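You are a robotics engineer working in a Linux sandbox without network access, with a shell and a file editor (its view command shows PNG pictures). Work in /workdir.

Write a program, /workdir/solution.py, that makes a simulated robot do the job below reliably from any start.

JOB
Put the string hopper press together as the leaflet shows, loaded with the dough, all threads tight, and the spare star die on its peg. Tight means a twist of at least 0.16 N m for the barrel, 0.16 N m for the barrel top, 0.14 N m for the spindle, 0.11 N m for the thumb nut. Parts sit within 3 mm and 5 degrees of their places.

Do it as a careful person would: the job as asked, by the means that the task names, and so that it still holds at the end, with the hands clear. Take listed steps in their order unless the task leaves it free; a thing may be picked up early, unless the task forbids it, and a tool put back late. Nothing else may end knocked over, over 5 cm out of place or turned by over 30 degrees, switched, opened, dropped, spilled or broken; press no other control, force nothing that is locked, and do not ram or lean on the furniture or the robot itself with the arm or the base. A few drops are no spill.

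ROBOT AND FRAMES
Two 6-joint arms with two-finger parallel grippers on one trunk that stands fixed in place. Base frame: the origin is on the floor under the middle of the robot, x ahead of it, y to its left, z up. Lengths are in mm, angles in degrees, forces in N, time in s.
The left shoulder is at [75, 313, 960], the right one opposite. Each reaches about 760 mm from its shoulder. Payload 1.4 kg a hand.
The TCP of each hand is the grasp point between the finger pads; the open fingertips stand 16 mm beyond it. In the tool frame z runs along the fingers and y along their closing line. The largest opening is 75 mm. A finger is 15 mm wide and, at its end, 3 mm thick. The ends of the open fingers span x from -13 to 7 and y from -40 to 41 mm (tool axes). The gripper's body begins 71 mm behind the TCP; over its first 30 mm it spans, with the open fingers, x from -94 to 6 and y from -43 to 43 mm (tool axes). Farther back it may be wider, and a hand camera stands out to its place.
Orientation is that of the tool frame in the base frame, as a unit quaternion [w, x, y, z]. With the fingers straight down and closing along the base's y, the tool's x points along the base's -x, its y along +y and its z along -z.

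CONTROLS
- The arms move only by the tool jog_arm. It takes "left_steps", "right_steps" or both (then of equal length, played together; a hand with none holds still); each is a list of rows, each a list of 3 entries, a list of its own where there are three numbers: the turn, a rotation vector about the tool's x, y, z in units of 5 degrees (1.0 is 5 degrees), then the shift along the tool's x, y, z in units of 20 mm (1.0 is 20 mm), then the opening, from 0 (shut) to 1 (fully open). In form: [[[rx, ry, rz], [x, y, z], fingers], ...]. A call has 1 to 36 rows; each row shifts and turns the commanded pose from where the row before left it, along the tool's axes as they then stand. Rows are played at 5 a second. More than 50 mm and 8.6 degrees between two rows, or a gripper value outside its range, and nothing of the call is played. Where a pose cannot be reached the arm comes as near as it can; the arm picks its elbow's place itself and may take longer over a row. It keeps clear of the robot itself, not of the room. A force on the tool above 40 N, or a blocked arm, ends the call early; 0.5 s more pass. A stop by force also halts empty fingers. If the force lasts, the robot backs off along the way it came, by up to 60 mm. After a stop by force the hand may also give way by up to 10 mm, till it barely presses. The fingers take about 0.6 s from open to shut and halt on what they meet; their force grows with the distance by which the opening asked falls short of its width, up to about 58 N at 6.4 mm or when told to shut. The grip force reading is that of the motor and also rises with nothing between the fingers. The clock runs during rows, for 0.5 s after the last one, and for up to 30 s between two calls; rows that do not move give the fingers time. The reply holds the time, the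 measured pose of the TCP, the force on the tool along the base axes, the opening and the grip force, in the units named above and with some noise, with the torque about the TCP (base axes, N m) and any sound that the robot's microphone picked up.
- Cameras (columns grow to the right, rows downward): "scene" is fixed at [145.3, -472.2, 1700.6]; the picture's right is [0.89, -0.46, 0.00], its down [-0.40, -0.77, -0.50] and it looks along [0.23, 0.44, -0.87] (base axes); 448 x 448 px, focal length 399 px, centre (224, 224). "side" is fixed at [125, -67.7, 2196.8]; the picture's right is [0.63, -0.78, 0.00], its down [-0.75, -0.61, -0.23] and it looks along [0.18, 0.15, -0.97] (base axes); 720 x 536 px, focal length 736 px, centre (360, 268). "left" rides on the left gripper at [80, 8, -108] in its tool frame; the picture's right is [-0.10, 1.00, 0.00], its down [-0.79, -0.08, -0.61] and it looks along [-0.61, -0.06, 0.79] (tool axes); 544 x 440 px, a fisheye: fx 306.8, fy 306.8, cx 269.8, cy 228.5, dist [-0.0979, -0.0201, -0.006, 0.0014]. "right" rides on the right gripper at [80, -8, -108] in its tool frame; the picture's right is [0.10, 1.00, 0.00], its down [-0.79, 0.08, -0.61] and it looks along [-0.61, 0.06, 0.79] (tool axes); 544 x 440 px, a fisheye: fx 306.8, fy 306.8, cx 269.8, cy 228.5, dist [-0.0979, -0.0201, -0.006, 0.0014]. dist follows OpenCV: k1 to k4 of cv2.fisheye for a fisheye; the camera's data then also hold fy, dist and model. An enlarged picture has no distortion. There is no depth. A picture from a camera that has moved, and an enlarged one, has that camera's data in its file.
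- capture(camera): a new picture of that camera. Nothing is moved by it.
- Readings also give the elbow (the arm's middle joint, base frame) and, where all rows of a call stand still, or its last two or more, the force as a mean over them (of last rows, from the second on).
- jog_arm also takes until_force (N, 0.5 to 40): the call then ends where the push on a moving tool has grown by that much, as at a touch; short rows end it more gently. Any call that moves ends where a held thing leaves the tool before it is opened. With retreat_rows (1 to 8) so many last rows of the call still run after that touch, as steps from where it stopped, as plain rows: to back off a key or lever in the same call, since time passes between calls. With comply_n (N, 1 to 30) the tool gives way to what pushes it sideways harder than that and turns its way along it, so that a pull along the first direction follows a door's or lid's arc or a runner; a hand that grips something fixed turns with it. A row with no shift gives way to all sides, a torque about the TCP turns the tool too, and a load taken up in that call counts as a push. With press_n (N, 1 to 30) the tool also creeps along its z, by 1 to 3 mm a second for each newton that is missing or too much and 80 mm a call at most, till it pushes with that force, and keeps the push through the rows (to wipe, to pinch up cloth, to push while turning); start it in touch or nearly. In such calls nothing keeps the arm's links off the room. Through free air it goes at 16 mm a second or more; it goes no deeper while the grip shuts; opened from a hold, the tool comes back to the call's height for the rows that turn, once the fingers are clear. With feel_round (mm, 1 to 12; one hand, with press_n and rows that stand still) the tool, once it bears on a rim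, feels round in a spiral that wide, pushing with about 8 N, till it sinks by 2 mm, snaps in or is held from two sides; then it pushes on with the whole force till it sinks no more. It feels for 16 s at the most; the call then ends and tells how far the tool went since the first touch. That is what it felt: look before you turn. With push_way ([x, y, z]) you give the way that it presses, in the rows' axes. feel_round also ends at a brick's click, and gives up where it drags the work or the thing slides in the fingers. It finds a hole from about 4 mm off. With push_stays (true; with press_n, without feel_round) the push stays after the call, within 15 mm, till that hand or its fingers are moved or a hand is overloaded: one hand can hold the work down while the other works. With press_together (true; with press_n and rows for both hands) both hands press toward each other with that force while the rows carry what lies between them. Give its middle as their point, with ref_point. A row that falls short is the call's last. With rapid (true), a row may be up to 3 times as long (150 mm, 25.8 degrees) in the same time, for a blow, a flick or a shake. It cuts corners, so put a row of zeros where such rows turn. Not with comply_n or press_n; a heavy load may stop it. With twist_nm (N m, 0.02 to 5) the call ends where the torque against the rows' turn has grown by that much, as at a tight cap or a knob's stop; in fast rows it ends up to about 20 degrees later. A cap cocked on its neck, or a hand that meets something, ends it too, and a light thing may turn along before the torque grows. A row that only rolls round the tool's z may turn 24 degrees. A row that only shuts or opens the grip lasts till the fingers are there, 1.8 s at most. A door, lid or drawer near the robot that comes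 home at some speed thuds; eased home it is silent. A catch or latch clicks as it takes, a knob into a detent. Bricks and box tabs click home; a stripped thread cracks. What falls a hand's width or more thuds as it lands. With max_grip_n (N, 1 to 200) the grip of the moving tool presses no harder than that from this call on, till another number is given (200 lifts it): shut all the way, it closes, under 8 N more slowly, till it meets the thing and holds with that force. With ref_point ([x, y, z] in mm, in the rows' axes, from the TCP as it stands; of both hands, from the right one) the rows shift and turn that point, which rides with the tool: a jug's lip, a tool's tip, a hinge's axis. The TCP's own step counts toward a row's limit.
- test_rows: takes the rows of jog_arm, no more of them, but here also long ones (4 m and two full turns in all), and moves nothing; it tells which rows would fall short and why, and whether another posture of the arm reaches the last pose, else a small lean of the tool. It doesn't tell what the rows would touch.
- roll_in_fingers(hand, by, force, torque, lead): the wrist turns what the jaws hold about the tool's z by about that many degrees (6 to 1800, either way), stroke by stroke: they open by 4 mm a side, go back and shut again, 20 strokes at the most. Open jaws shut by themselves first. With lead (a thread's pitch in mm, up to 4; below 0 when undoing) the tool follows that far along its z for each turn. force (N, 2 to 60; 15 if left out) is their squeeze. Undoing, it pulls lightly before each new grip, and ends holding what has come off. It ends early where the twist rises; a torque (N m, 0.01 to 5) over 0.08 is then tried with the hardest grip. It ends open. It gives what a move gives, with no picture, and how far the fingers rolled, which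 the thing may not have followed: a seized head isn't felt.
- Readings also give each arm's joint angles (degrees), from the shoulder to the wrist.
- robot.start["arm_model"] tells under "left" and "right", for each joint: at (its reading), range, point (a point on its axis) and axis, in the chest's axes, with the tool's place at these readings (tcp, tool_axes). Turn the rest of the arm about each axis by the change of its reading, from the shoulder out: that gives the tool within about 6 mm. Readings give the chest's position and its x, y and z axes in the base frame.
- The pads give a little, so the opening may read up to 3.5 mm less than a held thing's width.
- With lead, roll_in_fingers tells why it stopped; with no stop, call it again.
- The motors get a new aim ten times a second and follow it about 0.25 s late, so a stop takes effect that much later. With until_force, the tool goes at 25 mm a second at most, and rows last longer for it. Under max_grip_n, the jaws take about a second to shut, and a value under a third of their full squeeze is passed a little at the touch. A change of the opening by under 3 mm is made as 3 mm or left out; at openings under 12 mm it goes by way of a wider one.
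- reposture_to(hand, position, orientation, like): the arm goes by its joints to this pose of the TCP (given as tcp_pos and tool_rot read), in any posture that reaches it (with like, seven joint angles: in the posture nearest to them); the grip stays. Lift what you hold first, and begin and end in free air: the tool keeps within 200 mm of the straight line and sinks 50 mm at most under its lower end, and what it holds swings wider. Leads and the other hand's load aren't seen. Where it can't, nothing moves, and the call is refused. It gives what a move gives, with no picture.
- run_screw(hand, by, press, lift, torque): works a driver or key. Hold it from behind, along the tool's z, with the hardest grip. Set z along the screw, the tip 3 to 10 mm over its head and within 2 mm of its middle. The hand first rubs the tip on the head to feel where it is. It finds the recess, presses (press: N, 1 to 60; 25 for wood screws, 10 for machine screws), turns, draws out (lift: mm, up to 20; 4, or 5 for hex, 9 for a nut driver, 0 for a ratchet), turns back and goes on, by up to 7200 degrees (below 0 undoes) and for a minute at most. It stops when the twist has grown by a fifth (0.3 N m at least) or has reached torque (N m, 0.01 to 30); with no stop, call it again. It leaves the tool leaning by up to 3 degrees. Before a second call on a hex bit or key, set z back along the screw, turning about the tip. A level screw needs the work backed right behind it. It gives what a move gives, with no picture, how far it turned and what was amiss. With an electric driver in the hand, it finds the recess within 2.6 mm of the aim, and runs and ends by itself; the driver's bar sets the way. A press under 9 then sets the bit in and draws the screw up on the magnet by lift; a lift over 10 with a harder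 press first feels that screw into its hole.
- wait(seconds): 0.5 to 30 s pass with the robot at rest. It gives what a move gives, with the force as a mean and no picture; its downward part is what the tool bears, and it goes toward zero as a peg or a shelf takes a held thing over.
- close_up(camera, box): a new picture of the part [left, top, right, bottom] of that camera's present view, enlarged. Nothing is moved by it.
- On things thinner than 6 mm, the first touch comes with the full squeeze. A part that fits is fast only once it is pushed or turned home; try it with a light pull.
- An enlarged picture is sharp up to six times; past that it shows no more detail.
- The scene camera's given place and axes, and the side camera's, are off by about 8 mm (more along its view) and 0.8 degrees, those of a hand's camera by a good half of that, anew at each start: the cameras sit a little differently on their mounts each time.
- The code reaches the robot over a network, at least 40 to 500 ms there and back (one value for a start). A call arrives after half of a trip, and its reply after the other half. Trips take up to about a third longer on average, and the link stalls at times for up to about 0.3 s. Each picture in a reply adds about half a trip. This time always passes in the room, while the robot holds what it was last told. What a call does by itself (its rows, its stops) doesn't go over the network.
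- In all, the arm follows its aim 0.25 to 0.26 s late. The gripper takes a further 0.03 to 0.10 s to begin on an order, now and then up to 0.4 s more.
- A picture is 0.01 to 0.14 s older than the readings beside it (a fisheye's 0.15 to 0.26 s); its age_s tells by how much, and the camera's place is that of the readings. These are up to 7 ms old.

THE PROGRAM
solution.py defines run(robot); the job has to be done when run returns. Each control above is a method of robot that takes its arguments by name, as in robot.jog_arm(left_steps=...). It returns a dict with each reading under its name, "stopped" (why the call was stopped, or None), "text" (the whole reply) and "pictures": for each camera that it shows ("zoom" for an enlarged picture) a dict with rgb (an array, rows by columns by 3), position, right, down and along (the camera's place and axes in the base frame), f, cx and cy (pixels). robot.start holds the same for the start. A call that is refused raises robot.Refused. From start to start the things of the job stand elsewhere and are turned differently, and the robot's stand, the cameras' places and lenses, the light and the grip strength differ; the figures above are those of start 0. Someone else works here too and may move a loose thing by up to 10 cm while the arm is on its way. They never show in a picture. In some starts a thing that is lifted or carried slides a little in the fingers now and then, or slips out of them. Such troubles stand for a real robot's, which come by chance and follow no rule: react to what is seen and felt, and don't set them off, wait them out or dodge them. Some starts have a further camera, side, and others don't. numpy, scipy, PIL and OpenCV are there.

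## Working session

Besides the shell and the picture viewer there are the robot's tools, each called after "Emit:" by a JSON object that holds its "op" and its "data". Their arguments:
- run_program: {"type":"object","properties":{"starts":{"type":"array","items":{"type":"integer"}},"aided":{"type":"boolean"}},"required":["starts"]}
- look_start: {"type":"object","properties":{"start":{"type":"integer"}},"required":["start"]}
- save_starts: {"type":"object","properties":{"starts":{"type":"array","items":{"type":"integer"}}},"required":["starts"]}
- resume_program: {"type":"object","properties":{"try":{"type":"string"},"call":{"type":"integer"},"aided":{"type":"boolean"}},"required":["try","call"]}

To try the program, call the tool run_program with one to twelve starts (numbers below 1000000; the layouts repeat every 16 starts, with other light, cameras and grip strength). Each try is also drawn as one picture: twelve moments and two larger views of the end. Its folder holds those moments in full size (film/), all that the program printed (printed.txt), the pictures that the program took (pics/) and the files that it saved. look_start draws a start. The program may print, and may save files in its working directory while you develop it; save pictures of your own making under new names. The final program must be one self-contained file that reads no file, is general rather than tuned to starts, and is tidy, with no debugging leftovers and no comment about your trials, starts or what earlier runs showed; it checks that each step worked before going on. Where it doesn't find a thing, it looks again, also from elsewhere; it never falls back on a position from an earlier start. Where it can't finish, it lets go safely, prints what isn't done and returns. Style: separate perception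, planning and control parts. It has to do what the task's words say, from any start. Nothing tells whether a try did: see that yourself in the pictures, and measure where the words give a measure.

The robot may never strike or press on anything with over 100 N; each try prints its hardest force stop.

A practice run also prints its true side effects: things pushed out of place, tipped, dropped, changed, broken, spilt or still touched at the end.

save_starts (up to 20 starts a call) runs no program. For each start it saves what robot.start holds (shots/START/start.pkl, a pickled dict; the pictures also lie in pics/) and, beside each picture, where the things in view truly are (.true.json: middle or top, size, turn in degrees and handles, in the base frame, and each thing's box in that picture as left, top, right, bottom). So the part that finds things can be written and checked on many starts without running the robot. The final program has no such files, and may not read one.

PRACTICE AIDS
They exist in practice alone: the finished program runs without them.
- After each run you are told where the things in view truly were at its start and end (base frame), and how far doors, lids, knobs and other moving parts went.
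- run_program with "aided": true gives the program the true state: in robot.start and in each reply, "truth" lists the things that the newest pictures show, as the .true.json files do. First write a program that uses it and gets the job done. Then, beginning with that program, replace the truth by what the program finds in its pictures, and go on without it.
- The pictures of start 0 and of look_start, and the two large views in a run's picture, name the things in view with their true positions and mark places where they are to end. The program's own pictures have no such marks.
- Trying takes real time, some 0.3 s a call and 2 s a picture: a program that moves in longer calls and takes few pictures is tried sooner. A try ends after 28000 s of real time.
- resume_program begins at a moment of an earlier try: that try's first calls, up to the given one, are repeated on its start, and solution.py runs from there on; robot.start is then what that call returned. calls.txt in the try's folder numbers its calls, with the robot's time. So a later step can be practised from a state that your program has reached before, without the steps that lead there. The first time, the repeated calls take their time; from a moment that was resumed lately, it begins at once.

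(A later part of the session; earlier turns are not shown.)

```bash
cd /workdir && cat src/40_plan.py
```

```text
# ======================================================================
# Planning: postures, grasps and paths
# ======================================================================

STRAIGHT_ELBOW, BENT_ELBOW, STEADY_ELBOW = 20.0, 50.0, 75.0
TILTS, STEEP_TILTS = range(-40, 50, 5), range(-55, 75, 5)
TRAVEL_ROOM = 30.0
LONGEST_STROKE = 150.0
RISE = 15.0         # how far over its mouth a part is brought before it is lined up


def hand_pose(tip, yaw, tilt):
    """The tool's pose with the fingertips at a point, tilted from down toward the bearing yaw."""
    axes = rotation((0, 0, yaw)) @ rotation((0, 180 - tilt, 0))
    return pose(tip - axes @ FINGERTIP, axes)


def hand_yaw(tool):
    return bearing(tool[:3, 1]) - 90


def hand_tilt(tool):
    return np.degrees(np.arctan2(tool[:3, 2] @ heading(hand_yaw(tool)), -tool[2, 2]))


def backed(tool, distance):
    """The tool's pose drawn back along its fingers."""
    return shifted(tool, -distance * tool[:3, 2])


def outward(arm, point):
    return bearing(point - arm.foot)


def reach(arm, tool, near=None, margin=3.0):
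    """Joint angles for a pose of the tool that keep a margin to the limits, or None."""
    low, high = arm.chain.low + margin, arm.chain.high - margin
    low[2] = max(low[2], STRAIGHT_ELBOW + 2 * margin)
    if near is None:
        swing = np.sign(arm.chain.axes[0, 2]) * outward(arm, tool[:3, 3])
        near = np.array([swing, 35, 85, 50, 90, 0.0])
    return solve_joints(arm.forward, tool, near, low, high)


def clearance(world, arm, joints, gap, without=None, tips=True):
    """The least room between the arm with its load and the things on the table."""
    tool, _, places, _ = arm.forward(joints)
    balls = hand_balls(5 * round(gap / 5))
    balls = balls if tips else balls[balls[:, 2] < 4]
    motor = places[4] + 25 * unit(np.cross(tool[:3, 2], np.cross(places[4] - places[5], tool[:3, 2])))
    points = np.vstack([apply(tool, balls[:, :3]), np.linspace(places[2], places[4], 5), motor])
    radii = np.r_[balls[:, 3], [45] * 5, 52]
    if arm.held and tips:
        corners = np.vstack(Group(arm.held.shapes, tool @ arm.hold).hulls())[::2]
        points, radii = np.vstack([points, corners]), np.r_[radii, np.zeros(len(corners))]
    room = min((points[:, 2] - radii).min() - world.table - TRAY_FLOOR, 60)
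    for body in world.obstacles(without):
        near = np.linalg.norm(points[:, :2] - body.position[:2], axis=1) - radii < 130 + room
        if near.any():
            room = min(room, (body.distance(points[near]) - radii[near]).min())
    return room


def straight_path(arm, goal, step=15.0, whole=True):
    """Joint angles that take the hand along a straight line to a pose, or as far as it can go."""
    start, joints, path = arm.tool, arm.joints, []
    twist = difference(goal, start)
    count = 1 + int(max(norm(twist[:3]) / step, norm(twist[3:]) / 8))
    for share in np.arange(1, count + 1) / count:
        joints = reach(arm, nudged(start, share * twist), joints, margin=0.5)
        if joints is None and (whole or not path):
            raise Trouble("a pose is out of reach")
        if joints is None:
            break
        path.append(joints)
    return path


def raised(arm, joints, height):
    """The posture with the hand lifted to a height, and drawn in if it must be."""
    tool = arm.forward(joints)[0]
    inward = -heading(outward(arm, tool[:3, 3]))
    for drawn in range(0, 200, 20):
        lifted = shifted(tool, UP * max(height - tool[2, 3], 0) + inward * drawn)
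        posture = reach(arm, lifted, joints)
        if posture is not None:
            return posture
    return joints


def free_path(world, arm, goal):
    """Joint angles that lead to the goal posture over the things on the table.

    Near its two ends, which may lie close to something, the path needs less room.
    """
    gap = max(arm.gap, arm.asked_gap)
    ends = np.array([arm.forward(joints)[0][:3, 3] for joints in (arm.joints, goal)])
    rooms = np.array([clearance(world, arm, joints, gap) - 2 for joints in (arm.joints, goal)])

    def spare_room(joints):
        aside = np.linalg.norm(arm.forward(joints)[0][:2, 3] - ends[:, :2], axis=1)
        return clearance(world, arm, joints, gap) - min(TRAVEL_ROOM, *(rooms + 0.6 * aside))

    best = (-np.inf, [goal])
    for height in np.r_[0, np.arange(ends[:, 2].min() + 25, world.table + 380, 25)]:
        path = [raised(arm, arm.joints, height), raised(arm, goal, height), goal] if height else [goal]
        spare = np.inf
        for a, b in zip([arm.joints, *path], path):
            for joints in np.linspace(a, b, 3 + int(np.abs(b - a).max() / 2.5))[1:-1]:
                if spare > best[0]:
                    spare = min(spare, spare_room(joints))
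        if spare >= 0:
            return path
        best = max(best, (spare, path), key=lambda item: item[0])
    if best[0] < 12 - TRAVEL_ROOM:
        raise Trouble("there is no free way for the arm")
    return best[1]


def vantage(world, arm, point, distance, turn=0.0, tilt=10.0, roll=0.0, below=10.0):
    """A posture in which the camera sees a point from a distance, clear of the fingertips."""
    eye = arm.mount[:3, 3]
    sight = rotation((0, below, 0)) @ unit(FINGERTIP - eye)
    for more in range(0, 45, 5):
        for share in (1.0, 0.6):
            tool = hand_pose(np.zeros(3), outward(arm, point) + turn * share, tilt + more)
            tool = tool @ pose(turn=(roll * share, 0, 0))
            tool = shifted(tool, point - apply(tool, eye + sight * distance))
            joints = reach(arm, tool, margin=5)
            if joints is not None and clearance(world, arm, joints, FULL_GAP) > 40:
                return joints
    return None


def rate_posture(world, arm, tip, yaw, tilt, gap, rise, without=None):
    """What it costs to work at a point with this hand pose, coming from rise mm above.

    At the press, where no part is left out, the fine work wants the elbow bent further.
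    """
    joints = reach(arm, hand_pose(tip, yaw, tilt), margin=6)
    above = joints if joints is None else reach(arm, hand_pose(tip + UP * rise, yaw, tilt), joints, 4)
    if above is None:
        return np.inf
    room = clearance(world, arm, joints, gap, without, tips=False)
    stretch = max(BENT_ELBOW - min(joints[2], above[2]), 0)
    stretch += 0.5 * max(STEADY_ELBOW - joints[2], 0) * (without is None)
    return np.inf if room < 3 else 1.5 * max(14 - room, 0) + 0.5 * stretch


def best_yaw(world, arm, tip, yaws, *posture):
    """The cheapest of some bearings (cost, yaw) for the hand, its posture's cost included.

    Bearings that have been tried at this place cost more.
    """
    tried = np.array([yaw for place, yaw in world.tried if norm((place - tip)[:2]) < 20])
    best = (np.inf, None)
    for cost, yaw in sorted(yaws):
        cost += 8 * np.exp(-(wrap(tried - yaw) / 20) ** 2).sum()
        if cost < best[0]:
            best = min(best, (cost + rate_posture(world, arm, tip, yaw, *posture), yaw),
                       key=lambda item: item[0])
    return best


def rate_yaws(arm, point, yaws=None):
    """These bearings, or all, each with a cost for turning the hand from straight out."""
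    straight = outward(arm, point)
    yaws = straight + np.arange(-105, 106, 15) if yaws is None else yaws
    return [(0.08 * abs(wrap(yaw - straight)), yaw) for yaw in yaws]


def grip_on(kind, frame):
    return kind.waist if has_fallen(frame) else kind.grip


def hover_height(kind, grip):
    """How far from its grip the hand waits before it comes down on a part."""
    return kind.radius + 25 if grip is kind.waist else max(kind.height - grip.height + 15, 28)


def lean_toward(frame, yaw):
    """How far a part leans toward a bearing. The hand's tilt must grow by that to right it."""
    return np.degrees(np.arctan2(frame[:3, 2] @ heading(yaw), frame[2, 2]))


def crosswise(kind, frame):
    """The bearing that the hand must have, or have reversed, to grip a part; None if any does."""
    if kind is HANDLE:
        return yaw_of(frame)
    return bearing(frame[:3, 2]) if abs(frame[2, 2]) < 0.99 else None


def grasp_pose(kind, frame, yaw, tilt):
    """The tool's pose for gripping a loose part, from about this bearing."""
    across = crosswise(kind, frame)
    yaw = yaw if across is None else yaw + wrap(across - yaw, 180)
    if has_fallen(frame):
        return backed(hand_pose(apply(frame, UP * kind.waist.height), yaw, tilt), -7)
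    height = kind.grip.height_at(tilt + lean_toward(frame, yaw))
    return hand_pose(apply(frame, UP * height), yaw, tilt)


def stances(arm, kind, frame):
    """The ways to face a loose part: bearings with their costs, and its lean toward them."""
    point, across = frame[:3, 3], crosswise(kind, frame)
    if across is None:
        return [(rate_yaws(arm, point), lean) for lean in ((-180, 180) if has_fallen(frame) else (0,))]
    return [(rate_yaws(arm, point, [yaw]), lean_toward(frame, yaw)) for yaw in (across, across + 180)]


def remoteness(arm, frame):
    """The cost of working far from the shoulder, where the hand's pose is known less well."""
    return 0.05 * norm((arm.foot - frame[:3, 3])[:2])


def rate_grasp(world, arm, kind, yaws, tilt):
    """The cheapest of some bearings for gripping a loose part with this tilt, after its cost."""
    frame = world.loose[kind]
    grip, tip = grip_on(kind, frame), apply(grasp_pose(kind, frame, yaws[0][1], tilt), FINGERTIP)
    return best_yaw(world, arm, tip, yaws, tilt, grip.opening, hover_height(kind, grip), kind)


def plan_seating(world, arm, kind, tilt):
    """The cost and the bearing of the hand for bringing a part to its seat."""
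    tip = apply(world.stand, (*kind.seat[:2], kind.release + kind.grip.height_at(tilt)))
    if kind is HANDLE:
        square = yaw_of(world.stand @ world.fitted[SPINDLE])
        yaws = rate_yaws(arm, tip, square + np.arange(0, 360, 90))
    elif kind.pitch:
        # The hand comes wound back, with as long a first stroke before it as it can have.
        yaws = [(0.12 * (60 - back), outward(arm, tip) + back) for back in range(60, 10, -10)]
    else:
        yaws = rate_yaws(arm, tip)
    rise = RISE + kind.mouth - kind.release
    return best_yaw(world, arm, tip, yaws, tilt, kind.grip.width + 8, rise)


def plan_grasp(world, arms, kind):
    """The arm, its bearing and its tilt for taking a part so that it can bring it to its seat.

    The spindle cannot be stood up on the tray, so the hand may bring it at a steeper tilt.
    """
    frame, steepest, best = world.loose[kind], 70 if kind is SPINDLE else 46, (np.inf, None)
    for arm in sorted(arms, key=lambda arm: remoteness(arm, frame)):
        far = remoteness(arm, frame)
        for yaws, lean in stances(arm, kind, frame):
            for tilt in sorted(TILTS, key=lambda tilt: abs(tilt + lean - kind.tilt)):
                cost = far + 0.4 * abs(tilt + lean - kind.tilt)
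                if cost < best[0] and -3 < tilt + lean < steepest:
                    cost += plan_seating(world, arm, kind, tilt + lean)[0]
                    more, yaw = rate_grasp(world, arm, kind, yaws, tilt) if cost < best[0] else (0, None)
                    best = min(best, (cost + more, (arm, yaw, tilt)), key=lambda item: item[0])
    return best[1]


def release_options(world, arm, kind):
    """Places, bearings and tilts at which the hand can let go of a fallen part, with their costs.

    At a steep tilt the hand has to stay a little higher.
    """
    lift, options = UP * (grip_on(kind, world.loose[kind]).width / 2 - 4), []
    places = sorted(world.level_places(kind), key=lambda place: norm(place - arm.foot))[:2]
    for place, turn, tilt in product(places, (-105, -75, 0, 75, 105), STEEP_TILTS):
        yaw = outward(arm, place) + turn
        for drop in (-3, 9, 21):
            cost = rate_posture(world, arm, place + lift + UP * drop, yaw, tilt, FULL_GAP, 35, kind)
            if cost < np.inf:
                options.append((cost + 25 * drop / kind.radius, (place + UP * drop, yaw, tilt)))
    return options


def rate_release(arm, kind, place, yaw, lean):
    """What it costs to let go of a part that leans so far toward the bearing yaw.

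    Best of all it comes to stand. Else it should lie with its head across the arm's line and
    a little toward the robot, from where the hand can turn it farthest.
    """
    tipping = np.degrees(np.arctan2(kind.radius, kind.height / 2))
    if abs(lean) < 0.85 * tipping and not kind.holder:
        return 0.7 * abs(lean)
    head = abs(wrap(yaw + 180 * (lean < 0) - outward(arm, place)))
    return min(60 + 0.5 * rest + 2 * abs(abs(lean) - rest) + 0.5 * abs(head - 105)
               for rest in kind.leans)


def plan_righting(world, arms, kind):
    """A grasp of a fallen part, and the place, bearing and tilt for setting it down again."""
    best = (np.inf, None, None)
    for arm in arms:
        releases, far = release_options(world, arm, kind), remoteness(arm, world.loose[kind])
        for (yaws, lean), tilt in product(stances(arm, kind, world.loose[kind]), STEEP_TILTS):
            cost, yaw = rate_grasp(world, arm, kind, yaws, tilt)
            for more, (place, facing, final) in releases if cost < np.inf else ():
                total = far + 0.5 * (cost + more) + rate_release(arm, kind, place, facing,
                                                                 tilt + lean - final)
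                if total < best[0]:
                    best = total, (arm, yaw, tilt), (place, facing, final)
    if best[0] == np.inf:
        raise Trouble(f"the {kind.name} cannot be reached")
    return best[1:]


def carrying_pose(arm, point, yaw):
    """The tool's pose that holds its part upright on a point, with the hand at a bearing."""
    tool = turned(arm.tool, -lean_of(arm.tool @ arm.hold), point)
    tool = turned(tool, UP * (yaw - hand_yaw(tool)), point)
    return shifted(tool, point - (tool @ arm.hold)[:3, 3])


def resting_pose(arm, place, yaw, tilt):
    """The tool's pose that sets its part on a place: upright, or else with this tilt."""
    if tilt is None:
        return carrying_pose(arm, place, yaw)
    tool = hand_pose(place, yaw, tilt)
    return shifted(tool, UP * (place - footing(arm.held, tool @ arm.hold)))


def stroke_range(world, arm, tool):
    """How far the hand can turn either way about the press's axis from this pose."""
    axis, limits = world.stand[:3, 3], []
    straight = wrap(outward(arm, axis) - hand_yaw(tool))
    for step in (-5, 5):
        angle, joints = straight, reach(arm, turned(tool, UP * straight, axis))
        while joints is not None and abs(angle - straight) < LONGEST_STROKE:
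            joints = reach(arm, turned(tool, UP * (angle + step), axis), joints, 9)
            angle += step * (joints is not None)
        limits.append(angle)
    return limits


def plan_strokes(world, arm, tip, wanted, hover):
    """The least tilt at which the hand can turn this far about a point, and its two end bearings.

    The less it is tilted, the truer the reading of the twist.
    """
    plans, straight = [(-np.inf, 0, 0, 0)], outward(arm, tip)
    for tilt in range(10, 50, 5):
        tool = hand_pose(tip, straight, tilt)
        if reach(arm, backed(tool, hover), margin=5) is not None:
            low, high = stroke_range(world, arm, tool)
            merit = min(high - low, wanted) - 1.5 * tilt
            plans.append((merit, tilt, straight + low, straight + high))
    _, tilt, low, high = max(plans)
    if high - low < 20:
        raise Trouble("the thread is out of reach")
    return tilt, low, high


def plan_drag(world, arms):
    """The shift over the bare table that brings the stand nearest to both arms."""
    x, length, width, corner = PLATE
    rim = np.array(slab(x, 0, 0, length, width, corner, 3))
    rim = apply(world.stand, np.vstack([np.linspace(a, b, 1 + int(norm(b - a) / 10), endpoint=False)
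                                        for a, b in zip(rim, np.roll(rim, -1, 0))]))[:, :2]
    cells = np.c_[world.cells.reshape(-1, 2), np.full(world.bare.size, world.table + 6)]
    under = (world.press().distance(cells) < 14).reshape(world.bare.shape)
    bare = cv2.morphologyEx((world.bare | under).astype(np.uint8), cv2.MORPH_CLOSE, np.ones((2, 2)))
    room = cv2.distanceTransform(bare, cv2.DIST_L2, 5) * world.CELL

    def room_at(shift):
        places = (rim + shift - world.cells[0, 0]) / world.CELL
        return pick_pixels(room, places[:, ::-1]).min()

    def cost(shift):
        ring = world.stand[:2, 3] + shift
        far = {side: norm(ring - arm.foot[:2]) for side, arm in arms.items()}
        return max(far["right"], far["left"] - 40, 400) + 0.05 * norm(shift)

    shifts = [np.array([dx, dy], float) for dx in range(-260, 1, 10) for dy in range(-120, 121, 10)]
    for shift in sorted(shifts, key=cost):
        if cost(shift) > cost(np.zeros(2)) - 15:
            break
        if all(room_at(shift * share) >= 8 + 10 * min(2 * share, 1) for share in np.linspace(1, 0.1, 10)):
            return np.r_[shift, 0]
    return None
```

```bash
cd /workdir && cat dev/hooks.py dev/full.py dev/build.sh dev/w.sh; ls runs | tail -30
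```

```text
# ---------------- dev hooks (never part of the final program)
import pickle,time,os,traceback,json
RAW=open('raw.log','w',buffering=1)
np.set_printoptions(precision=2,suppress=True,linewidth=170)
LOG=open('dev.log','w',buffering=1);CALLS=[0];PIC=[0];T0=time.time();LAST={};SAVE_RAW=False
def log(*a): print('[%d]'%CALLS[0],*a,file=LOG)
def say(*a): log(*a);print(*a)
class Counting:
    def __init__(s,robot): s._r=robot;s.start=robot.start;s.Refused=robot.Refused
    def __getattr__(s,n):
        f=getattr(s._r,n)
        def g(**k):
            r=f(**k);CALLS[0]+=1;LAST[n]=r
            for t in r.get('truth',[]) if isinstance(r.get('truth'),list) else []: LAST['T'+t['name']]=t
            extra=[l for l in r['text'].split('\n') if not l.startswith(('clock','left_','right_','chest','left joints','right joints','truth'))]
            if n not in('capture','close_up') and (r.get('stopped') or extra): log('TEXT',n,r.get('stopped'),extra)
            return r
        return g
def overlay(view,bodies):
    im=view.rgb[...,::-1].copy()
    for b in bodies:
        o=Outline(view,b,[x for x in [*view.screens,*bodies] if x is not b])
        if len(o)<1: continue
        _,px,n=o.place();way,w=o.offsets(3)
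        for p,a,b in zip(px,way,w):
            cv2.circle(im,tuple(np.round(p*16).astype(int)),12,(255,255,0) if b>0 and abs(a)<1.5 else (255,0,255),-1,cv2.LINE_AA,4)
    return im[::-1,::-1].copy()
_fit=fit_edges
def fit_edges(view,expected,spread,obstacles=(),slide=0.0,reach=8.0,start=None):
    r=_fit(view,expected,spread,obstacles,slide,reach,start)
    import sys
    who=sys._getframe(1).f_code.co_name
    if who=='fit': who=sys._getframe(2).f_code.co_name
    if who!='search':
        if not hasattr(view,'n'): view.n=CALLS[0];view.drawn=[]
        view.drawn=[d for d in view.drawn if d[0]!=who]+[(who,Group(expected.shapes,r.pose))]
        sc=view.screens;view.screens=sc[:1];im=overlay(view,[d[1] for d in view.drawn]);view.screens=sc
        cv2.imwrite('v%04d.jpg'%view.n,im.astype(np.uint8),[1,92])
        log('fit',who,'sup %.2f'%r.support,'d',difference(r.pose,expected.pose),'sd',np.diag(r.covariance)**.5)
    return r
_note=Arm.note
def note(s,reply):
    j0=s.joints;_note(s,reply);import sys
    f=sys._getframe(2);who=f.f_code.co_name+'<'+f.f_back.f_code.co_name
    if sys._getframe(1).f_code.co_name=='look':
        who='LOOK'
    log(s.side[0],who,'t%.0f'%reply['clock'],'tip',apply(s.tool,FINGERTIP).round(1),'lag',s.order-s.ease,'mv',s.joints-j0,'gap',s.gap,reply[s.side+'_grip_force'],'f',np.array(reply.get(s.side+'_mean force',reply[s.side+'_contact_force'])).round(1),'m',reply[s.side+'_moment'])
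    RAW.write(json.dumps([CALLS[0],s.side,who,reply[s.side+'_joint angles'],reply[s.side+'_tcp_pos'],reply[s.side+'_tool_rot'],s.order.round(3).tolist(),s.joints.round(3).tolist()])+'\n')
Arm.note=note
KINDS={k.name:k for k in (STAND,*PARTS)}
ARMKEYS=('grip','first_hold','mount','joints','order','gap','asked_gap','play','hold','lens','source','mishaps')
def dump(job,name):
    w=job.world;r=w.reckoner
    d=dict(calls=CALLS[0],homes={k.name:v for k,v in w.homes.items()},sightings=[(x.kind.name,x.pose,x.score) for x in w.sightings],trust={k.name:v for k,v in w.trust.items()},working=job.working.side,middle=job.middle,parked=[a.side for a in job.parked],rk=(r.errors,r.covariance,r.stand),fitted={k.name:v for k,v in w.fitted.items()},loose={k.name:v for k,v in w.loose.items()},bare=w.bare,
      arms={h:({k:(a.grip and vars(a.grip)) if k=='grip' else getattr(a,k) for k in ARMKEYS},a.held and a.held.name) for h,a in job.arms.items()},start={k:v for k,v in job.robot.start.items() if k!='truth'})
    pickle.dump(d,open(name+'.pkl','wb'));log('CHECKPOINT',name,CALLS[0],'real %.0fs'%(time.time()-T0))
def restore(robot,path):
    d=pickle.load(open(path,'rb'));robot=Counting(robot);robot.start=d['start'];job=Job(robot);w=job.world;r=w.reckoner;CALLS[0]=d['calls']
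    r.errors,r.covariance,r.stand=d['rk'];w.fitted={KINDS[k]:v for k,v in d['fitted'].items()};w.loose={KINDS[k]:v for k,v in d['loose'].items()};w.bare=d['bare']
    w.trust={k:d.get('trust',{}).get(k.name,.6) for k in PARTS}
    w.sightings=[Sighting(KINDS[k],p,c) for k,p,c in d.get('sightings',())]
    job.working=job.arms[d.get('working','right')];job.middle=d.get('middle',0);job.parked={job.arms[s] for s in d.get('parked',())}
    for h,(a,held) in d['arms'].items():
        for k,v in a.items():
            if k in ARMKEYS: setattr(job.arms[h],k,v)
        job.arms[h].held=held and KINDS[held];job.arms[h].grip=Grip(**a['grip']) if a.get('grip') else held and KINDS[held].grip
    w.homes={KINDS[k]:v for k,v in d.get('homes',{}).items()}
    return job
TRUE={'stand':'press stand','dough':'dough roll'}
def true(kind):
    t=LAST.get('T'+TRUE.get(kind.name,kind.name));return t and (t['centre'],t['foot_top_z'],t['yaw'],t['tilt'])
def guarded(f):
    def run(robot):
        try: f(robot)
        except Exception: say(*[f"{f.name}:{f.lineno}" for f in traceback.extract_tb(__import__("sys").exc_info()[2])],traceback.format_exc().splitlines()[-1][:200])
    return run
def rel(kind):
    t=true(kind);s=true(STAND)
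    if not t or not s: return 'no truth'
    ring=np.array(s[0][:2])+25*heading(s[2])[:2];seat=ring+kind.seat[0]*heading(s[2])[:2]
    return 'off %s z %d yaw %d tilt %d stand %s %d'%((np.array(t[0][:2])-seat).round(),t[1][0]-720,wrap(t[2]-s[2]),t[3],ring.round(),s[2])
_look=Arm.look;_place=Arm.place_view;JOB=[];RECS=open('looks.pkl','wb')
def record(s,v):
    if not JOB: return
    w=JOB[0].world
    pickle.dump(dict(n=CALLS[0],side=s.side,f=v.f,centre=v.centre,position=list(v.read),pose=v.pose,tool=s.tool,gap=s.gap,held=s.held and s.held.name,hold=s.hold,stand=w.stand,
      fitted={k.name:x for k,x in w.fitted.items()},loose={k.name:x for k,x in w.loose.items()},truth={k[1:]:t for k,t in LAST.items() if k[0]=='T'}),RECS);RECS.flush()
_vinit=View.__init__
def vinit(s,picture,frame=None): _vinit(s,picture,frame);s.read=picture['position']
View.__init__=vinit
def place(s,v): _place(s,v);record(s,v);return v
Arm.place_view=place
_jinit=Job.__init__
def jinit(s,robot): _jinit(s,robot);JOB[:]=[s]
Job.__init__=jinit
def watch(name):
    f=getattr(Job,name)
    def g(s,*a,**k):
        kind=next((x for x in a if isinstance(x,Kind)),None) or next((x.held for x in a if isinstance(x,Arm)),None)
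        try: r=f(s,*a,**k)
        except Trouble as t:
            log('TROUBLE',name,kind and kind.name,t,kind and true(kind));raise
        log('WATCH',name,kind and kind.name,'est z %.1f'%s.world.fitted[kind][2,3] if kind in s.world.fitted else '',kind and rel(kind),r if isinstance(r,(bool,float)) else '')
        if name in('fit','prepare','draw_stand_near','take','place'): dump(s,'cp%04d_%s_%s'%(CALLS[0],name,kind.name.split()[-1] if kind else ''))
        return r
    setattr(Job,name,g)
for _n in ('prepare','draw_stand_near','locate','take','bring','put_in','start_thread','place','confirm','see_thread','tighten','screw_home','fit','step_back','put_back','drag_stand','learn_arm'): watch(_n)
_fp=World.find_parts
def fp(s,v,u=None):
    _fp(s,v,u);log('CLAIMS',*['%s %.2f(%d)'%(k.name,s.trust[k],norm(f[:2,3]-true(k)[0][:2]) if true(k) else -1) for k,f in s.loose.items()])
World.find_parts=fp
_ex=World.examine
def ex(s,v,k,u=None):
    _ex(s,v,k,u);f=s.loose.get(k)
    log('CLAIMS examine',k.name,f is not None and '%.2f lean %d bearing %d at %s'%(s.trust[k],norm(lean_of(f)),bearing(f[:3,2]),footing(k,f).round()),true(k))
    if f is not None: cv2.imwrite('v%04d.jpg'%CALLS[0],overlay(v,[Group(k.shapes,f)]))
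World.examine=ex
_run=run
_pr=plan_righting
def plan_righting(w,arms,kind):
    r=_pr(w,arms,kind);(a,yaw,tilt),(place,fy,ft)=r;f=w.loose[kind];l=lean_toward(f,yaw)
    log('WATCH plan_righting',kind.name,a.side,'lean %d grasp %d %d'%(l,wrap(yaw-outward(a,f[:3,3])),tilt),'release',place.round(),round(wrap(fy-outward(a,place))),ft,'left %d'%(tilt+l-ft));return r
def topple(job,kind,turn=85,drop=3,side=1,place=None):
    """dev only: lays a part over, or (turn=0) sets it on the tray floor"""
    w=job.world;f=w.loose[kind];arm=job.arms[TRAYS[kind]]
    t0=45 if turn else 10
    c,yaw=rate_grasp(w,arm,kind,rate_yaws(arm,f[:3,3]),t0)
    while yaw is None: t0+=5 if not turn else -5;c,yaw=rate_grasp(w,arm,kind,rate_yaws(arm,f[:3,3]),t0)
    job.take(kind,arm,yaw,t0)
    w.loose[kind]=pose(turn=(0,90,0)) if kind.waist else np.eye(4)
    opts=release_options(w,arm,kind) if place is None else None;del w.loose[kind]
    if place is None:
        c,(p,y,t)=min(opts,key=lambda o:0.3*o[0]+abs(t0-turn-o[1][2])+5*(np.sign(wrap(o[1][1]-outward(arm,o[1][0])))!=side))
    else: p,y,t=np.array([*place,w.table+4]),outward(arm,np.array([*place,0])),t0-turn
    arm.source=(p+UP*drop,y,t);job.put_back(arm);job.park(arm);arm.look()
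    log('WATCH toppled',kind.name,t0,t,p.round(),true(kind))
@guarded
def run(robot):
    _run(Counting(robot));say('calls',CALLS[0],'real %.0fs'%(time.time()-T0))
#!/bin/bash
cd /workdir; cat src/*.py dev/hooks.py "$1" > solution.py; python3 -m py_compile solution.py
#!/bin/bash
grep "WATCH\|TROUBLE\|TEXT\|CLAIMS examine" /workdir/runs/$1/dev.log | grep -v "None \[.hardest press\|reposture_to None\|see_thread\|WATCH fit\|WATCH screw\|WATCH place\|TROUBLE fit\|TROUBLE place\|step_back" | cut -c1-${2:-140}
048_start10
048_start4
048_start6
048_start8
048_start9
049_start6
050_start17
050_start22
050_start25
050_start26
051_start22
051_start25
052_start22
053_start22
054_start20
054_start24
054_start27
054_start42
055_start33
055_start34
055_start35
055_start37
055_start38
055_start39
056_start35
057_start35
058_start35
059_start35
060_start35
061_start35
```

```bash
cd /workdir && cat src/20_models.py
```

```text
# ======================================================================
# The kit and the hand. Each part has its own frame, with z up from its underside.
# ======================================================================

FULL_GAP = 75.0
PLATE = (-25.0, 183.6, 135.6, 30.0)     # middle along x, length, width, corner radius
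PEG_X = -89.1                           # the stand's frame lies on the axis of its ring
RING_WIDTH, RING_TOP = 54.0, 82.0
TRAY_FLOOR = 4.0
SQUARE_MOUTH = 241.5                    # the handle's height when it meets the spindle's square


@dataclass
class Grip:
    """How the fingers hold a part."""

    width: float                # the part's width there,
    height: float               # the height of the fingertips on it,
    leeway: float = 2.0         # and how far that may be off
    squeeze: float = 40.0
    bite: float = 9.0           # how much less than the width the fingers are asked for
    floor: float = 0.0          # the height of what lies under the fingertips

    @property
    def opening(self):
        return min(self.width + 22, FULL_GAP)

    def height_at(self, tilt):
        """The fingertips' height with the hand tilted, so that their low corners stay clear."""
        return max(self.height, self.floor + 1 + 6 * np.sin(np.radians(tilt)))


@dataclass(eq=False)
class Kind:
    """What is known of a part beforehand."""

    name: str
    shapes: list
    colours: tuple              # the colour classes that it shows
    height: float
    radius: float
    grip: Grip                  # for carrying it
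    twirl: Grip = None          # for turning it down its thread
    waist: Grip = None          # for taking it when it has fallen over,
    leans: tuple = ()           # which leaves it at one of these angles
    tilt: float = 10.0          # the tilt of the hand that suits it best
    weight: float = 0.0
    period: float = 0.0         # the turn after which it looks the same; 0 if it is round
    rest: float = TRAY_FLOOR    # the height over the table at which it waits
    holder: tuple = ()          # shapes that stay behind when it is taken
    patch: tuple = ()           # the shapes that show its colour, if not all do
    pierced: bool = None        # whether the middle of its top is a hole, if that tells it apart
    seat: tuple = (0, 0, 0)     # its place in the stand's frame
    mouth: float = 0.0          # the height of its underside when it first meets the press,
    play: float = 0.8           # how far aside it may be there,
    release: float = 0.0        # and the height at which it is let go or its thread begins
    rocking: float = 3.5        # how far it may lean in its seat
    pitch: float = 0.0
    tight: float = 0.0          # the twist in N m that it needs


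def stand_shapes():
    x, length, width, corner = PLATE
    levels = ((2.0, 1.4), (3.4, 0.0), (10.3, 0.0), (11.7, 1.4))
    plate = [c for z, cut in levels
             for c in slab(x, 0, z, length - 2 * cut, width - 2 * cut, corner - cut)]
    shapes = [
        Block(plate, crease=60),
        Turned([(20.4, 61), (36.03, 61), (36.03, 70), (27.02, 70), (27.02, 81.15), (26.4, 82),
                (24.8, 82), (24.1, 81.3), (24.1, 79), (20.4, 79), (20.4, 70)], plain=(5, 7)),
        Turned([(0, 11.7), (13, 11.7), (13, 19.8), (2.7, 19.8), (2.7, 27.8), (1.45, 29.9),
                (0, 29.9)], pose((PEG_X, 0, 0)))]
    for out in map(heading, (0, 120, 240)):
        shapes += [rod(out * 55.85 + UP * 18, out * 54.4 + UP * 38, 4.2),
                   rod(out * 52.6 + UP * 46, out * 38.7 + UP * 60, 4.2),
                   Turned([(0, 11.7), (7.9, 11.7), (5.95, 16.7), (0, 16.7)], pose(out * 56.1))]
    return shapes


def handle_shapes():
    shapes = [box((-11, 11), (-10.8, 10.8), (0, 7.7)), Lines(slab(0, 0, 7.7, 9.9, 9.9, 0))]
    rounding = [(3.9 * (1 - np.sin(a)), 3.9 * (1 - np.cos(a))) for a in np.radians((0, 30, 60, 90))]
    for side in (-1, 1):
        wood = [c for rise, cut in rounding for z in (rise, 15 - rise)
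                for c in slab(41 * side, 0, z, 42 - 2 * cut, 17.8 - 2 * cut, 3.9 - cut, 3)]
        shapes += [Block(wood, crease=89), box((11 * side, 20 * side), (-7, 7), (1.2, 6.7))]
    return shapes


STAND = Kind(
    "stand", stand_shapes(), ("red", "brass"), RING_TOP, 130, Grip(RING_WIDTH, 76.5, squeeze=50),
    period=360, rest=0)
STAR_DIE = Kind(
    "star die", [disc(23.5, 0, 3)], ("pale",), 3, 23.5, Grip(47, -2.5, 1.5, 20, floor=-10),
    weight=0.3, rest=14, pierced=True, seat=(PEG_X, 0, 19.8), mouth=29.9, release=21)
BRASS_DIE = Kind(
    "brass die", [disc(23.5, 0.45, 2.55)], ("brass",), 3, 23.5, Grip(47, -1.3, 1, 20, floor=-10),
    tilt=0, weight=0.3, rest=14, seat=(0, 0, 79), mouth=82, release=82, rocking=1.8)
BARREL = Kind(
    "barrel",
    [Turned([(27.5, 0), (30.55, 0), (30.55, 15.1), (26.5, 18.4), (26.5, 80.8), (25.2, 82),
             (22.45, 82), (22.45, 12), (27.5, 12)], plain=(5,))],
    ("brass",), 82, 31, Grip(53.2, 52, 4), Grip(53.2, 52, 4), waist=Grip(53.2, 46), leans=(93.5,),
    weight=3.3, seat=(0, 0, 70), mouth=82, release=76, pitch=2, tight=0.16)
DOUGH = Kind(
    "dough",
    [Turned([(0, 0), (18.7, 0), (20.7, 2), (20.7, 51), (18.7, 54), (0, 54)], plain=(1, 3))],
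    ("pale",), 54, 20.7, Grip(41.4, 41, 3.5, squeeze=1.8, bite=41.4),
    waist=Grip(41.4, 27, squeeze=1.8, bite=41.4), leans=(90,),
    weight=0.8, pierced=False, seat=(0, 0, 82), mouth=152, release=125)
PISTON = Kind(
    "piston",
    [Turned([(0, 0), (20.1, 0), (21.5, 1.4), (21.5, 8), (8, 8), (8, 24), (0, 24)], plain=(1,))],
    ("pale",), 24, 21.5, Grip(16, 13, 2.5, 30, floor=8), waist=Grip(43, 4.7), leans=(130,),
    weight=0.5, pierced=False, seat=(0, 0, 136), mouth=152, release=138)
TOP = Kind(
    "barrel top",
    [Turned([(27, 0), (30, 0), (30, 20), (26, 24), (11, 24), (11, 36), (6.5, 36), (5.3, 34.8),
             (5.3, 10), (27, 10)], plain=(7, 8, 9))],
    ("brass",), 36, 30, Grip(22, 27, 1.5, 45, floor=24.5), Grip(60, 7, 2.5),
    waist=Grip(60, 10), leans=(90, 141, 180),
    weight=1.8, seat=(0, 0, 142), mouth=152, release=148, pitch=2, tight=0.16)
SPINDLE = Kind(
    "spindle",
    [Turned([(0, 0), (3.7, 0), (4.95, 1.3), (4.95, 60), (11.95, 60), (11.95, 72), (2.92, 72),
             (2.92, 89), (2, 90.3), (0, 90.3)], plain=(1, 3, 6, 7)),
     Block([*slab(0, 0, 72, 8.56, 8.56, 0.6, 1), *slab(0, 0, 78.9, 8.56, 8.56, 0.6, 1),
            *slab(0, 0, 79.5, 7.36, 7.36, 0)], crease=30)],
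    ("pale",), 90, 12, Grip(24, 60), Grip(24, 60, squeeze=55), waist=Grip(24, 66), leans=(83,),
    weight=0.8, period=90, holder=(Turned([(6.2, 0), (11, 0), (11, 22), (6.2, 22)]),),
    patch=(Turned([(0, 60), (12, 60), (12, 72), (4, 72), (3, 90), (0, 90)]),),
    seat=(0, 0, 162), mouth=178, play=1.4, release=174, pitch=3, tight=0.14)
HANDLE = Kind(
    "cross handle", handle_shapes(), ("wood", "pale"), 15, 63, Grip(21.6, 2, 1.2),
    weight=0.6, period=180, seat=(0, 0, 234), mouth=252.3, release=235.5)
NUT = Kind(
    "thumb nut", [Turned([(0, 0), (11, 0), (11, 20), (6, 24), (0, 24)])],
    ("brass",), 24, 11, Grip(22, 14, 1.5, 45), Grip(22, 13, 1.5, 60),
    waist=Grip(22, 10), leans=(90,),
    weight=0.5, seat=(0, 0, 242), mouth=252.3, release=248, pitch=1, tight=0.11)
PARTS = (STAR_DIE, BRASS_DIE, BARREL, DOUGH, PISTON, TOP, SPINDLE, HANDLE, NUT)


def has_fallen(frame):
    return frame[2, 2] < 0.7


def footing(kind, frame):
    """The point under a part's middle at the height of its lowest corner."""
    corners = np.vstack(Group(kind.shapes, frame).hulls())
    return np.r_[(corners.min(0) + corners.max(0))[:2] / 2, corners[:, 2].min()]


@cache
def held_shapes(kind, gap):
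    """A part's shapes between fingers that close along its y. The dough gives in the grip."""
    if kind is not DOUGH:
        return kind.shapes
    squash = np.clip(gap / kind.grip.width, 0.7, 1)
    ring = np.array([heading(angle) for angle in np.arange(0, 360, 7.5)]) * (1, squash, 0)
    corners = np.vstack([ring * r + UP * z for r, z in kind.shapes[0].profile if r])
    return [Block(corners, crease=30)]


FINGERTIP = np.array([0.6, 0.0, 16.0])      # the middle between the fingers' ends, in tool axes
FINGER_FRONT = 6.55
# Cuts through a finger: z, back edge inside and outside, thickness in front and at the back.
FINGER_CUTS = ((16.0, -5.3, -5.3, 2.96, 2.96), (-10.65, -28.1, -28.1, 7.14, 7.04),
               (-32.0, -42.7, -48.7, 15.6, 14.65), (-50.0, -96.0, -96.0, 23.0, 18.0),
               (-60.0, -96.0, -96.0, 23.0, 18.0))
# Balls (x, y, z, radius) round the gripper's body, its camera and the wrist.
HAND_BALLS = np.array([(x, y, -80, 22) for x in (-80, -45, -10) for y in (-42, -14, 14, 42)]
                      + [(88, y, -120, 26) for y in (-12, 12)] + [(45, 0, -135, 28)]
                      + [(-44, 0, z, 48) for z in (-130, -170, -210, -240)], float)


def finger_cut(index, gap, side):
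    z, inner_back, outer_back, front, back = FINGER_CUTS[index]
    y = gap / 2 + 0.0246 * (FINGERTIP[2] - z)
    return np.array([(FINGER_FRONT, side * y, z), (inner_back, side * y, z),
                     (outer_back, side * (y + back), z), (FINGER_FRONT, side * (y + front), z)])


def hand_shapes(gap):
    """The gripper as its camera sees it; only the fingers' ends are modelled closely."""
    seams = [cut[0] for cut in FINGER_CUTS[1:]]
    pieces = [[Block(np.vstack([finger_cut(i, gap, side), finger_cut(i + 1, gap, side)]), 170, seams)
               for side in (-1, 1)] for i in range(len(FINGER_CUTS) - 1)]
    body = box((-100, 12), (-66, 66), (-200, -56))
    return [*pieces[0], *pieces[1], Group([*pieces[2], *pieces[3], body], blank=True)]


@cache
def hand_balls(gap):
    """Balls (x, y, z, radius) that cover the hand's surface, in tool axes."""
    points = []
    for side in (-1, 1):
        for i, rows in enumerate((6, 3, 3)):
            for share in np.arange(rows + (i == 2)) / rows:
                cut = (1 - share) * finger_cut(i, gap, side) + share * finger_cut(i + 1, gap, side)
                for a, b in (cut[:2], cut[2:]):
                    points += list(np.linspace(a, b, 2 + int(norm(a - b) / 9)))
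    return np.vstack([np.c_[points, np.zeros(len(points))], HAND_BALLS])
```

```bash
cd /workdir && for r in runs/054_* runs/055_*; do echo $r $(awk '/sink<enter/{n++} /WATCH put_in|TROUBLE put_in/{printf "%s%s:%d ", $4, ($2=="TROUBLE"?"!":""), (n+1)/2; n=0}' $r/dev.log) $(tail -1 $r/dev.log | cut -c1-40); done
```

```text
runs/054_start20 star:1 brass:0 barrel:1 dough:1 piston:1 barrel:1 spindle:1 cross:1 thumb:1 [643] calls 643 real 1555s
runs/054_start24 star:1 brass:0 barrel:3 dough:1 piston:1 barrel:1 spindle:3 cross:1 thumb:1 [906] calls 906 real 2186s
runs/054_start27 star:1 brass:0 barrel:1 dough:1 piston:1 barrel:1 spindle:1 cross:1 thumb:1 [832] calls 832 real 2063s
runs/054_start42 star:1 brass:0 barrel:1 dough!:1 [504] calls 504 real 818s
runs/055_start33 star:1 brass:0 barrel:1 dough:1 piston:1 barrel:1 spindle:1 cross:1 thumb:1 [780] calls 780 real 1662s
runs/055_start34 star:1 brass:0 barrel:1 dough:1 piston:1 barrel:1 spindle:1 cross:1 thumb:1 [816] calls 816 real 1848s
runs/055_start35 star:1 brass:0 barrel:5 dough:1 piston:1 [788] calls 788 real 1242s
runs/055_start37 star:1 brass:0 barrel:2 dough:1 piston:1 barrel:1 spindle:1 cross:1 thumb:1 [761] calls 761 real 1790s
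runs/055_start38 star:1 brass:0 barrel:4 dough:1 piston:1 barrel:1 spindle:1 cross:1 thumb:1 [851] calls 851 real 1781s
runs/055_start39 star:1 brass:0 barrel:1 dough:1 piston:1 barrel:1 spindle:1 cross:1 thumb:1 [896] calls 896 real 1879s
```

```bash
cd /workdir && cat src/10_geometry.py src/25_chain.py
```

```text
# ======================================================================
# Geometry
# ======================================================================

UP = np.array([0.0, 0.0, 1.0])


def unit(v):
    v = np.asarray(v, float)
    return v / np.maximum(np.linalg.norm(v, axis=-1, keepdims=True), 1e-12)


def norm(v):
    return float(np.linalg.norm(v))


def wrap(angle, period=360.0):
    return (angle + period / 2) % period - period / 2


def rotation(vector):
    """Rotation matrix of a rotation vector in degrees."""
    return cv2.Rodrigues(np.radians(np.asarray(vector, float)))[0]


def rotation_vector(matrix):
    return Rotation.from_matrix(matrix[:3, :3]).as_rotvec(degrees=True)


def pose(position=(0, 0, 0), turn=(0, 0, 0)):
    """4 x 4 pose from a position and a rotation matrix or vector."""
    turn = np.asarray(turn, float)
    result = np.eye(4)
    result[:3, :3] = turn if turn.ndim == 2 else rotation(turn)
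    result[:3, 3] = position
    return result


def upright(x, y, z, yaw=0.0):
    return pose((x, y, z), (0, 0, yaw))


def inverse(frame):
    return pose(-frame[:3, :3].T @ frame[:3, 3], frame[:3, :3].T)


def apply(frame, points):
    return np.asarray(points, float) @ frame[:3, :3].T + frame[:3, 3]


def shifted(frame, shift):
    return pose(frame[:3, 3] + shift, frame[:3, :3])


def turned(frame, turn, pivot):
    """The frame turned by a rotation vector (base axes) about a point."""
    matrix = rotation(turn)
    return pose(pivot + matrix @ (frame[:3, 3] - pivot), matrix @ frame[:3, :3])


def nudged(frame, twist):
    """The frame shifted by twist[:3] and turned by twist[3:] about its origin."""
    return pose(frame[:3, 3] + twist[:3], rotation(twist[3:]) @ frame[:3, :3])


def difference(frame, reference):
    """The twist for which nudged(reference, twist) is the frame."""
    return np.r_[frame[:3, 3] - reference[:3, 3],
                 rotation_vector(frame[:3, :3] @ reference[:3, :3].T)]


def carry_twist(origin, point):
    """The matrix that turns a twist about the origin into the same motion told about the point."""
    matrix = np.eye(6)
    matrix[:3, 3:] = np.radians(np.cross(np.eye(3), point - origin)).T
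    return matrix


def yaw_of(frame):
    return np.degrees(np.arctan2(frame[1, 0], frame[0, 0]))


def lean_of(frame):
    """Rotation vector that takes the vertical to the frame's z axis."""
    axis = np.cross(UP, frame[:3, 2])
    return unit(axis) * np.degrees(np.arctan2(norm(axis), frame[2, 2]))


def heading(angle):
    return np.array([np.cos(np.radians(angle)), np.sin(np.radians(angle)), 0.0])


def bearing(vector):
    return np.degrees(np.arctan2(vector[1], vector[0]))


def spaced(length, step):
    count = max(1, int(round(length / step)))
    return (np.arange(count) + 0.5) / count


class Turned:
    """A solid of revolution; its profile (r, z) runs counter-clockwise round the material."""

    def __init__(self, profile, frame=None, plain=()):
        self.profile = np.array(profile, float)
        self.frame = np.eye(4) if frame is None else frame
        self.back = inverse(self.frame)
        self.rims = [p for i, p in enumerate(self.profile) if p[0] > 0 and i not in plain]
        self.walls = [(a, b) for a, b in zip(self.profile, np.roll(self.profile, -1, 0))
                      if a[0] + b[0] > 0]

    def edges(self, eye, step):
        """Points and tangents of the rims and of the outline as seen from the eye."""
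        eye = apply(self.back, eye)
        points, tangents = [np.zeros((0, 3))], [np.zeros((0, 3))]
        for r, z in self.rims:
            angle = 2 * np.pi * spaced(2 * np.pi * r, min(step, r))
            cos, sin = np.cos(angle), np.sin(angle)
            points.append(np.c_[r * cos, r * sin, np.full_like(cos, z)])
            tangents.append(np.c_[-sin, cos, 0 * cos])
        for (r0, z0), (r1, z1) in self.walls:
            if z1 - z0 < step:
                continue
            cosine = (r0 + (r0 - r1) * (z0 - eye[2]) / (z1 - z0)) / max(norm(eye[:2]), 1e-6)
            for side in (-1, 1) if abs(cosine) < 1 else ():
                out = heading(bearing(eye) + side * np.degrees(np.arccos(cosine)))
                a, b = out * r0 + UP * z0, out * r1 + UP * z1
                points.append(a + np.outer(spaced(norm(b - a), step), b - a))
                tangents.append(np.tile(unit(b - a), (len(points[-1]), 1)))
        return apply(self.frame, np.vstack(points)), np.vstack(tangents) @ self.frame[:3, :3].T

    def hides(self, points, eye):
        """Which of the points have this solid between them and the eye."""
        p = apply(self.back, points)
        sight = apply(self.back, eye) - p
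        reach = np.linalg.norm(sight, axis=1)
        d = sight / reach[:, None]
        d[np.abs(d[:, 2]) < 1e-9, 2] = 1e-9
        hidden = np.zeros(len(p), bool)
        for (r0, z0), (r1, z1) in self.walls:
            if abs(z1 - z0) < 1e-6:
                t = (z0 - p[:, 2]) / d[:, 2]
                r = np.hypot(p[:, 0] + t * d[:, 0], p[:, 1] + t * d[:, 1])
                hidden |= (t > 0.3) & (t < reach) & (r > min(r0, r1)) & (r < max(r0, r1) - 0.01)
                continue
            slope = (r1 - r0) / (z1 - z0)
            r = r0 - 0.02 * np.sign(z1 - z0) + slope * (p[:, 2] - z0)
            a = d[:, 0] ** 2 + d[:, 1] ** 2 - (slope * d[:, 2]) ** 2 + 1e-12
            b = p[:, 0] * d[:, 0] + p[:, 1] * d[:, 1] - r * slope * d[:, 2]
            square = b * b - a * (p[:, 0] ** 2 + p[:, 1] ** 2 - r * r)
            for sign in (-1, 1):
                t = (-b + sign * np.sqrt(np.maximum(square, 0))) / a
                z = p[:, 2] + t * d[:, 2]
                hidden |= ((square > 0) & (t > 0.3) & (t < reach)
                           & (z > min(z0, z1)) & (z < max(z0, z1)))
        return hidden

    def distance(self, points):
        """How far the points lie outside the solid (negative inside)."""
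        p = apply(self.back, points)
        flat = np.c_[np.hypot(p[:, 0], p[:, 1]), p[:, 2]]
        nearest, inside = np.full(len(p), np.inf), np.zeros(len(p), bool)
        for a, b in self.walls:
            share = np.clip((flat - a) @ (b - a) / ((b - a) @ (b - a)), 0, 1)
            nearest = np.minimum(nearest, np.hypot(*(flat - a - np.outer(share, b - a)).T))
            if a[1] != b[1]:
                share = (flat[:, 1] - a[1]) / (b[1] - a[1])
                inside ^= (((flat[:, 1] >= a[1]) != (flat[:, 1] >= b[1]))
                           & (flat[:, 0] < a[0] + share * (b[0] - a[0])))
        return np.where(inside, -nearest, nearest)

    def hulls(self):
        """Corners of convex pieces whose pictures together make up the solid's picture."""
        ring = np.array([heading(angle) for angle in range(0, 360, 15)])
        return [apply(self.frame, np.vstack([ring * r + UP * z for r, z in (a, b)]))
                for a, b in self.walls if b[1] > a[1]]


class Block:
    """The convex hull of some corners. Its edges are its outline and its sharp creases.

    seams are heights at which it goes on in another block, without an edge.
    """

    def __init__(self, corners, crease=40.0, seams=()):
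        self.corners = np.array(corners, float)
        hull = ConvexHull(self.corners)
        self.planes = hull.equations
        pairs = [(f, g, np.delete(hull.simplices[f], k))
                 for f, row in enumerate(hull.neighbors) for k, g in enumerate(row) if g > f]
        pairs = [pair for pair in pairs
                 if not any((self.corners[pair[2], 2] == z).all() for z in seams)]
        self.faces = np.array([pair[:2] for pair in pairs])
        self.ends = self.corners[np.array([pair[2] for pair in pairs])]
        normals = self.planes[self.faces, :3]
        self.sharp = (normals[:, 0] * normals[:, 1]).sum(1) < np.cos(np.radians(crease))

    def edges(self, eye, step):
        facing = (self.planes @ np.r_[eye, 1] > 0)[self.faces].sum(1)
        points, tangents = [np.zeros((0, 3))], [np.zeros((0, 3))]
        for a, b in self.ends[(facing == 1) | ((facing == 2) & self.sharp)]:
            if norm(b - a) > 0.4 * step:
                points.append(a + np.outer(spaced(norm(b - a), step), b - a))
                tangents.append(np.tile(unit(b - a), (len(points[-1]), 1)))
        return np.vstack(points), np.vstack(tangents)

    def hides(self, points, eye):
        start = points @ self.planes[:, :3].T + self.planes[:, 3] + 0.05
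        rate = (eye - points) @ self.planes[:, :3].T
        t = -start / np.where(np.abs(rate) < 1e-9, 1e-9, rate)
        enter = np.where(rate < 0, t, 0).max(1)
        leave = np.where(rate >= 0, t, 1).min(1)
        return enter < leave

    def distance(self, points):
        return (points @ self.planes[:, :3].T + self.planes[:, 3]).max(1)

    def hulls(self):
        return [self.corners]


class Lines:
    """Edges that belong to no solid of their own: a closed line through some corners."""

    def __init__(self, corners):
        self.corners = np.array(corners, float)

    def edges(self, eye, step):
        pairs = list(zip(self.corners, np.roll(self.corners, -1, 0)))
        points = [a + np.outer(spaced(norm(b - a), step), b - a) for a, b in pairs]
        tangents = [np.tile(unit(b - a), (len(p), 1)) for (a, b), p in zip(pairs, points)]
        return np.vstack(points), np.vstack(tangents)

    def hides(self, points, eye):
        return np.zeros(len(points), bool)

    def distance(self, points):
        return np.full(len(points), np.inf)

    def hulls(self):
        return []


class Group:
    """Shapes that stand together at some pose. Those of a blank group show no edges."""

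    def __init__(self, shapes, frame=None, blank=False):
        self.shapes, self.blank = shapes, blank
        self.pose = np.eye(4) if frame is None else frame.copy()

    @property
    def position(self):
        return self.pose[:3, 3]

    def edges(self, eye, step):
        eye = apply(inverse(self.pose), eye)
        parts = [(np.zeros((0, 3)),) * 2]
        parts += [shape.edges(eye, step) for shape in self.shapes if not self.blank]
        points, tangents = map(np.vstack, zip(*parts))
        return apply(self.pose, points), tangents @ self.pose[:3, :3].T

    def hides(self, points, eye):
        back = inverse(self.pose)
        points, eye = apply(back, points), apply(back, eye)
        hidden = np.zeros(len(points), bool)
        for shape in self.shapes:
            if not hidden.all():
                hidden[~hidden] = shape.hides(points[~hidden], eye)
        return hidden

    def distance(self, points):
        points = apply(inverse(self.pose), points)
        return np.min([np.full(len(points), np.inf),
                       *(shape.distance(points) for shape in self.shapes)], 0)

    def hulls(self):
        return [apply(self.pose, hull) for shape in self.shapes for hull in shape.hulls()]


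def disc(radius, low, high):
    return Turned([(0, low), (radius, low), (radius, high), (0, high)])


def rod(a, b, radius):
    a, b = np.array(a, float), np.array(b, float)
    z = unit(b - a)
    x = unit(np.cross(z, [0.3, 1.0, 0.1]))
    profile = [(0, 0), (radius, 0), (radius, norm(b - a)), (0, norm(b - a))]
    return Turned(profile, pose(a, np.c_[x, np.cross(z, x), z]), plain=(1, 2))


def slab(x, y, z, length, width, radius, pieces=6):
    """Corners of a level rectangle with rounded corners."""
    corners = []
    for quarter, (sx, sy) in enumerate(((1, 1), (-1, 1), (-1, -1), (1, -1))):
        centre = np.array([x + sx * (length / 2 - radius), y + sy * (width / 2 - radius), z])
        angles = np.linspace(0, 90, pieces + 1) if radius else [0]
        corners += [centre + radius * heading(90 * quarter + a) for a in angles]
    return corners


def box(x, y, z):
    """The block between these ranges along the three axes."""
    return Block([(a, b, c) for a in x for b in y for c in z])


class Chain:
    """One arm's joints, as its readings tell them."""

    def __init__(self, model, chest):
        self.used = [i for i, (low, high) in enumerate(model["range"]) if high > low]
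        self.zero = np.array(model["at"], float)[self.used]
        self.low, self.high = np.array(model["range"], float)[self.used].T
        self.points = apply(chest, model["point"])[self.used]
        self.axes = unit(np.array(model["axis"], float)[self.used]) @ chest[:3, :3].T
        axes = Rotation.from_matrix(np.array(model["tool_axes"], float).T).as_matrix()
        self.tool = chest @ pose(model["tcp"], axes)

    def forward(self, joints):
        """The tool's pose, its twist for a degree of each joint, and the joints' places."""
        turn, shift, points, axes = np.eye(3), np.zeros(3), [], []
        for point, axis, change in zip(self.points, self.axes, joints - self.zero):
            points.append(turn @ point + shift)
            axes.append(turn @ axis)
            turn = turn @ rotation(axis * change)
            shift = points[-1] - turn @ point
        tool, points, axes = pose(shift, turn) @ self.tool, np.array(points), np.array(axes)
        rates = np.c_[np.radians(np.cross(axes, tool[:3, 3] - points)), axes].T
        return tool, rates, points


def solve_joints(forward, target, joints, low=-np.inf, high=np.inf):
    """Joint angles within the limits that bring the tool to the target, or None."""
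    weights, last = np.array([1, 1, 1, 4, 4, 4.0]), np.inf
    for _ in range(30):
        tool, rates = forward(joints)[:2]
        miss, rates = difference(target, tool) * weights, rates * weights[:, None]
        if norm(miss) < 0.03:
            return joints
        if abs(last - norm(miss)) < 0.003 * norm(miss):
            break
        change = np.linalg.solve(rates.T @ rates + 0.02 * np.eye(6), rates.T @ miss)
        change *= min(1.0, 30 / max(np.abs(change).max(), 1e-9))
        joints, last = np.clip(joints + change, low, high), norm(miss)
    return None
```

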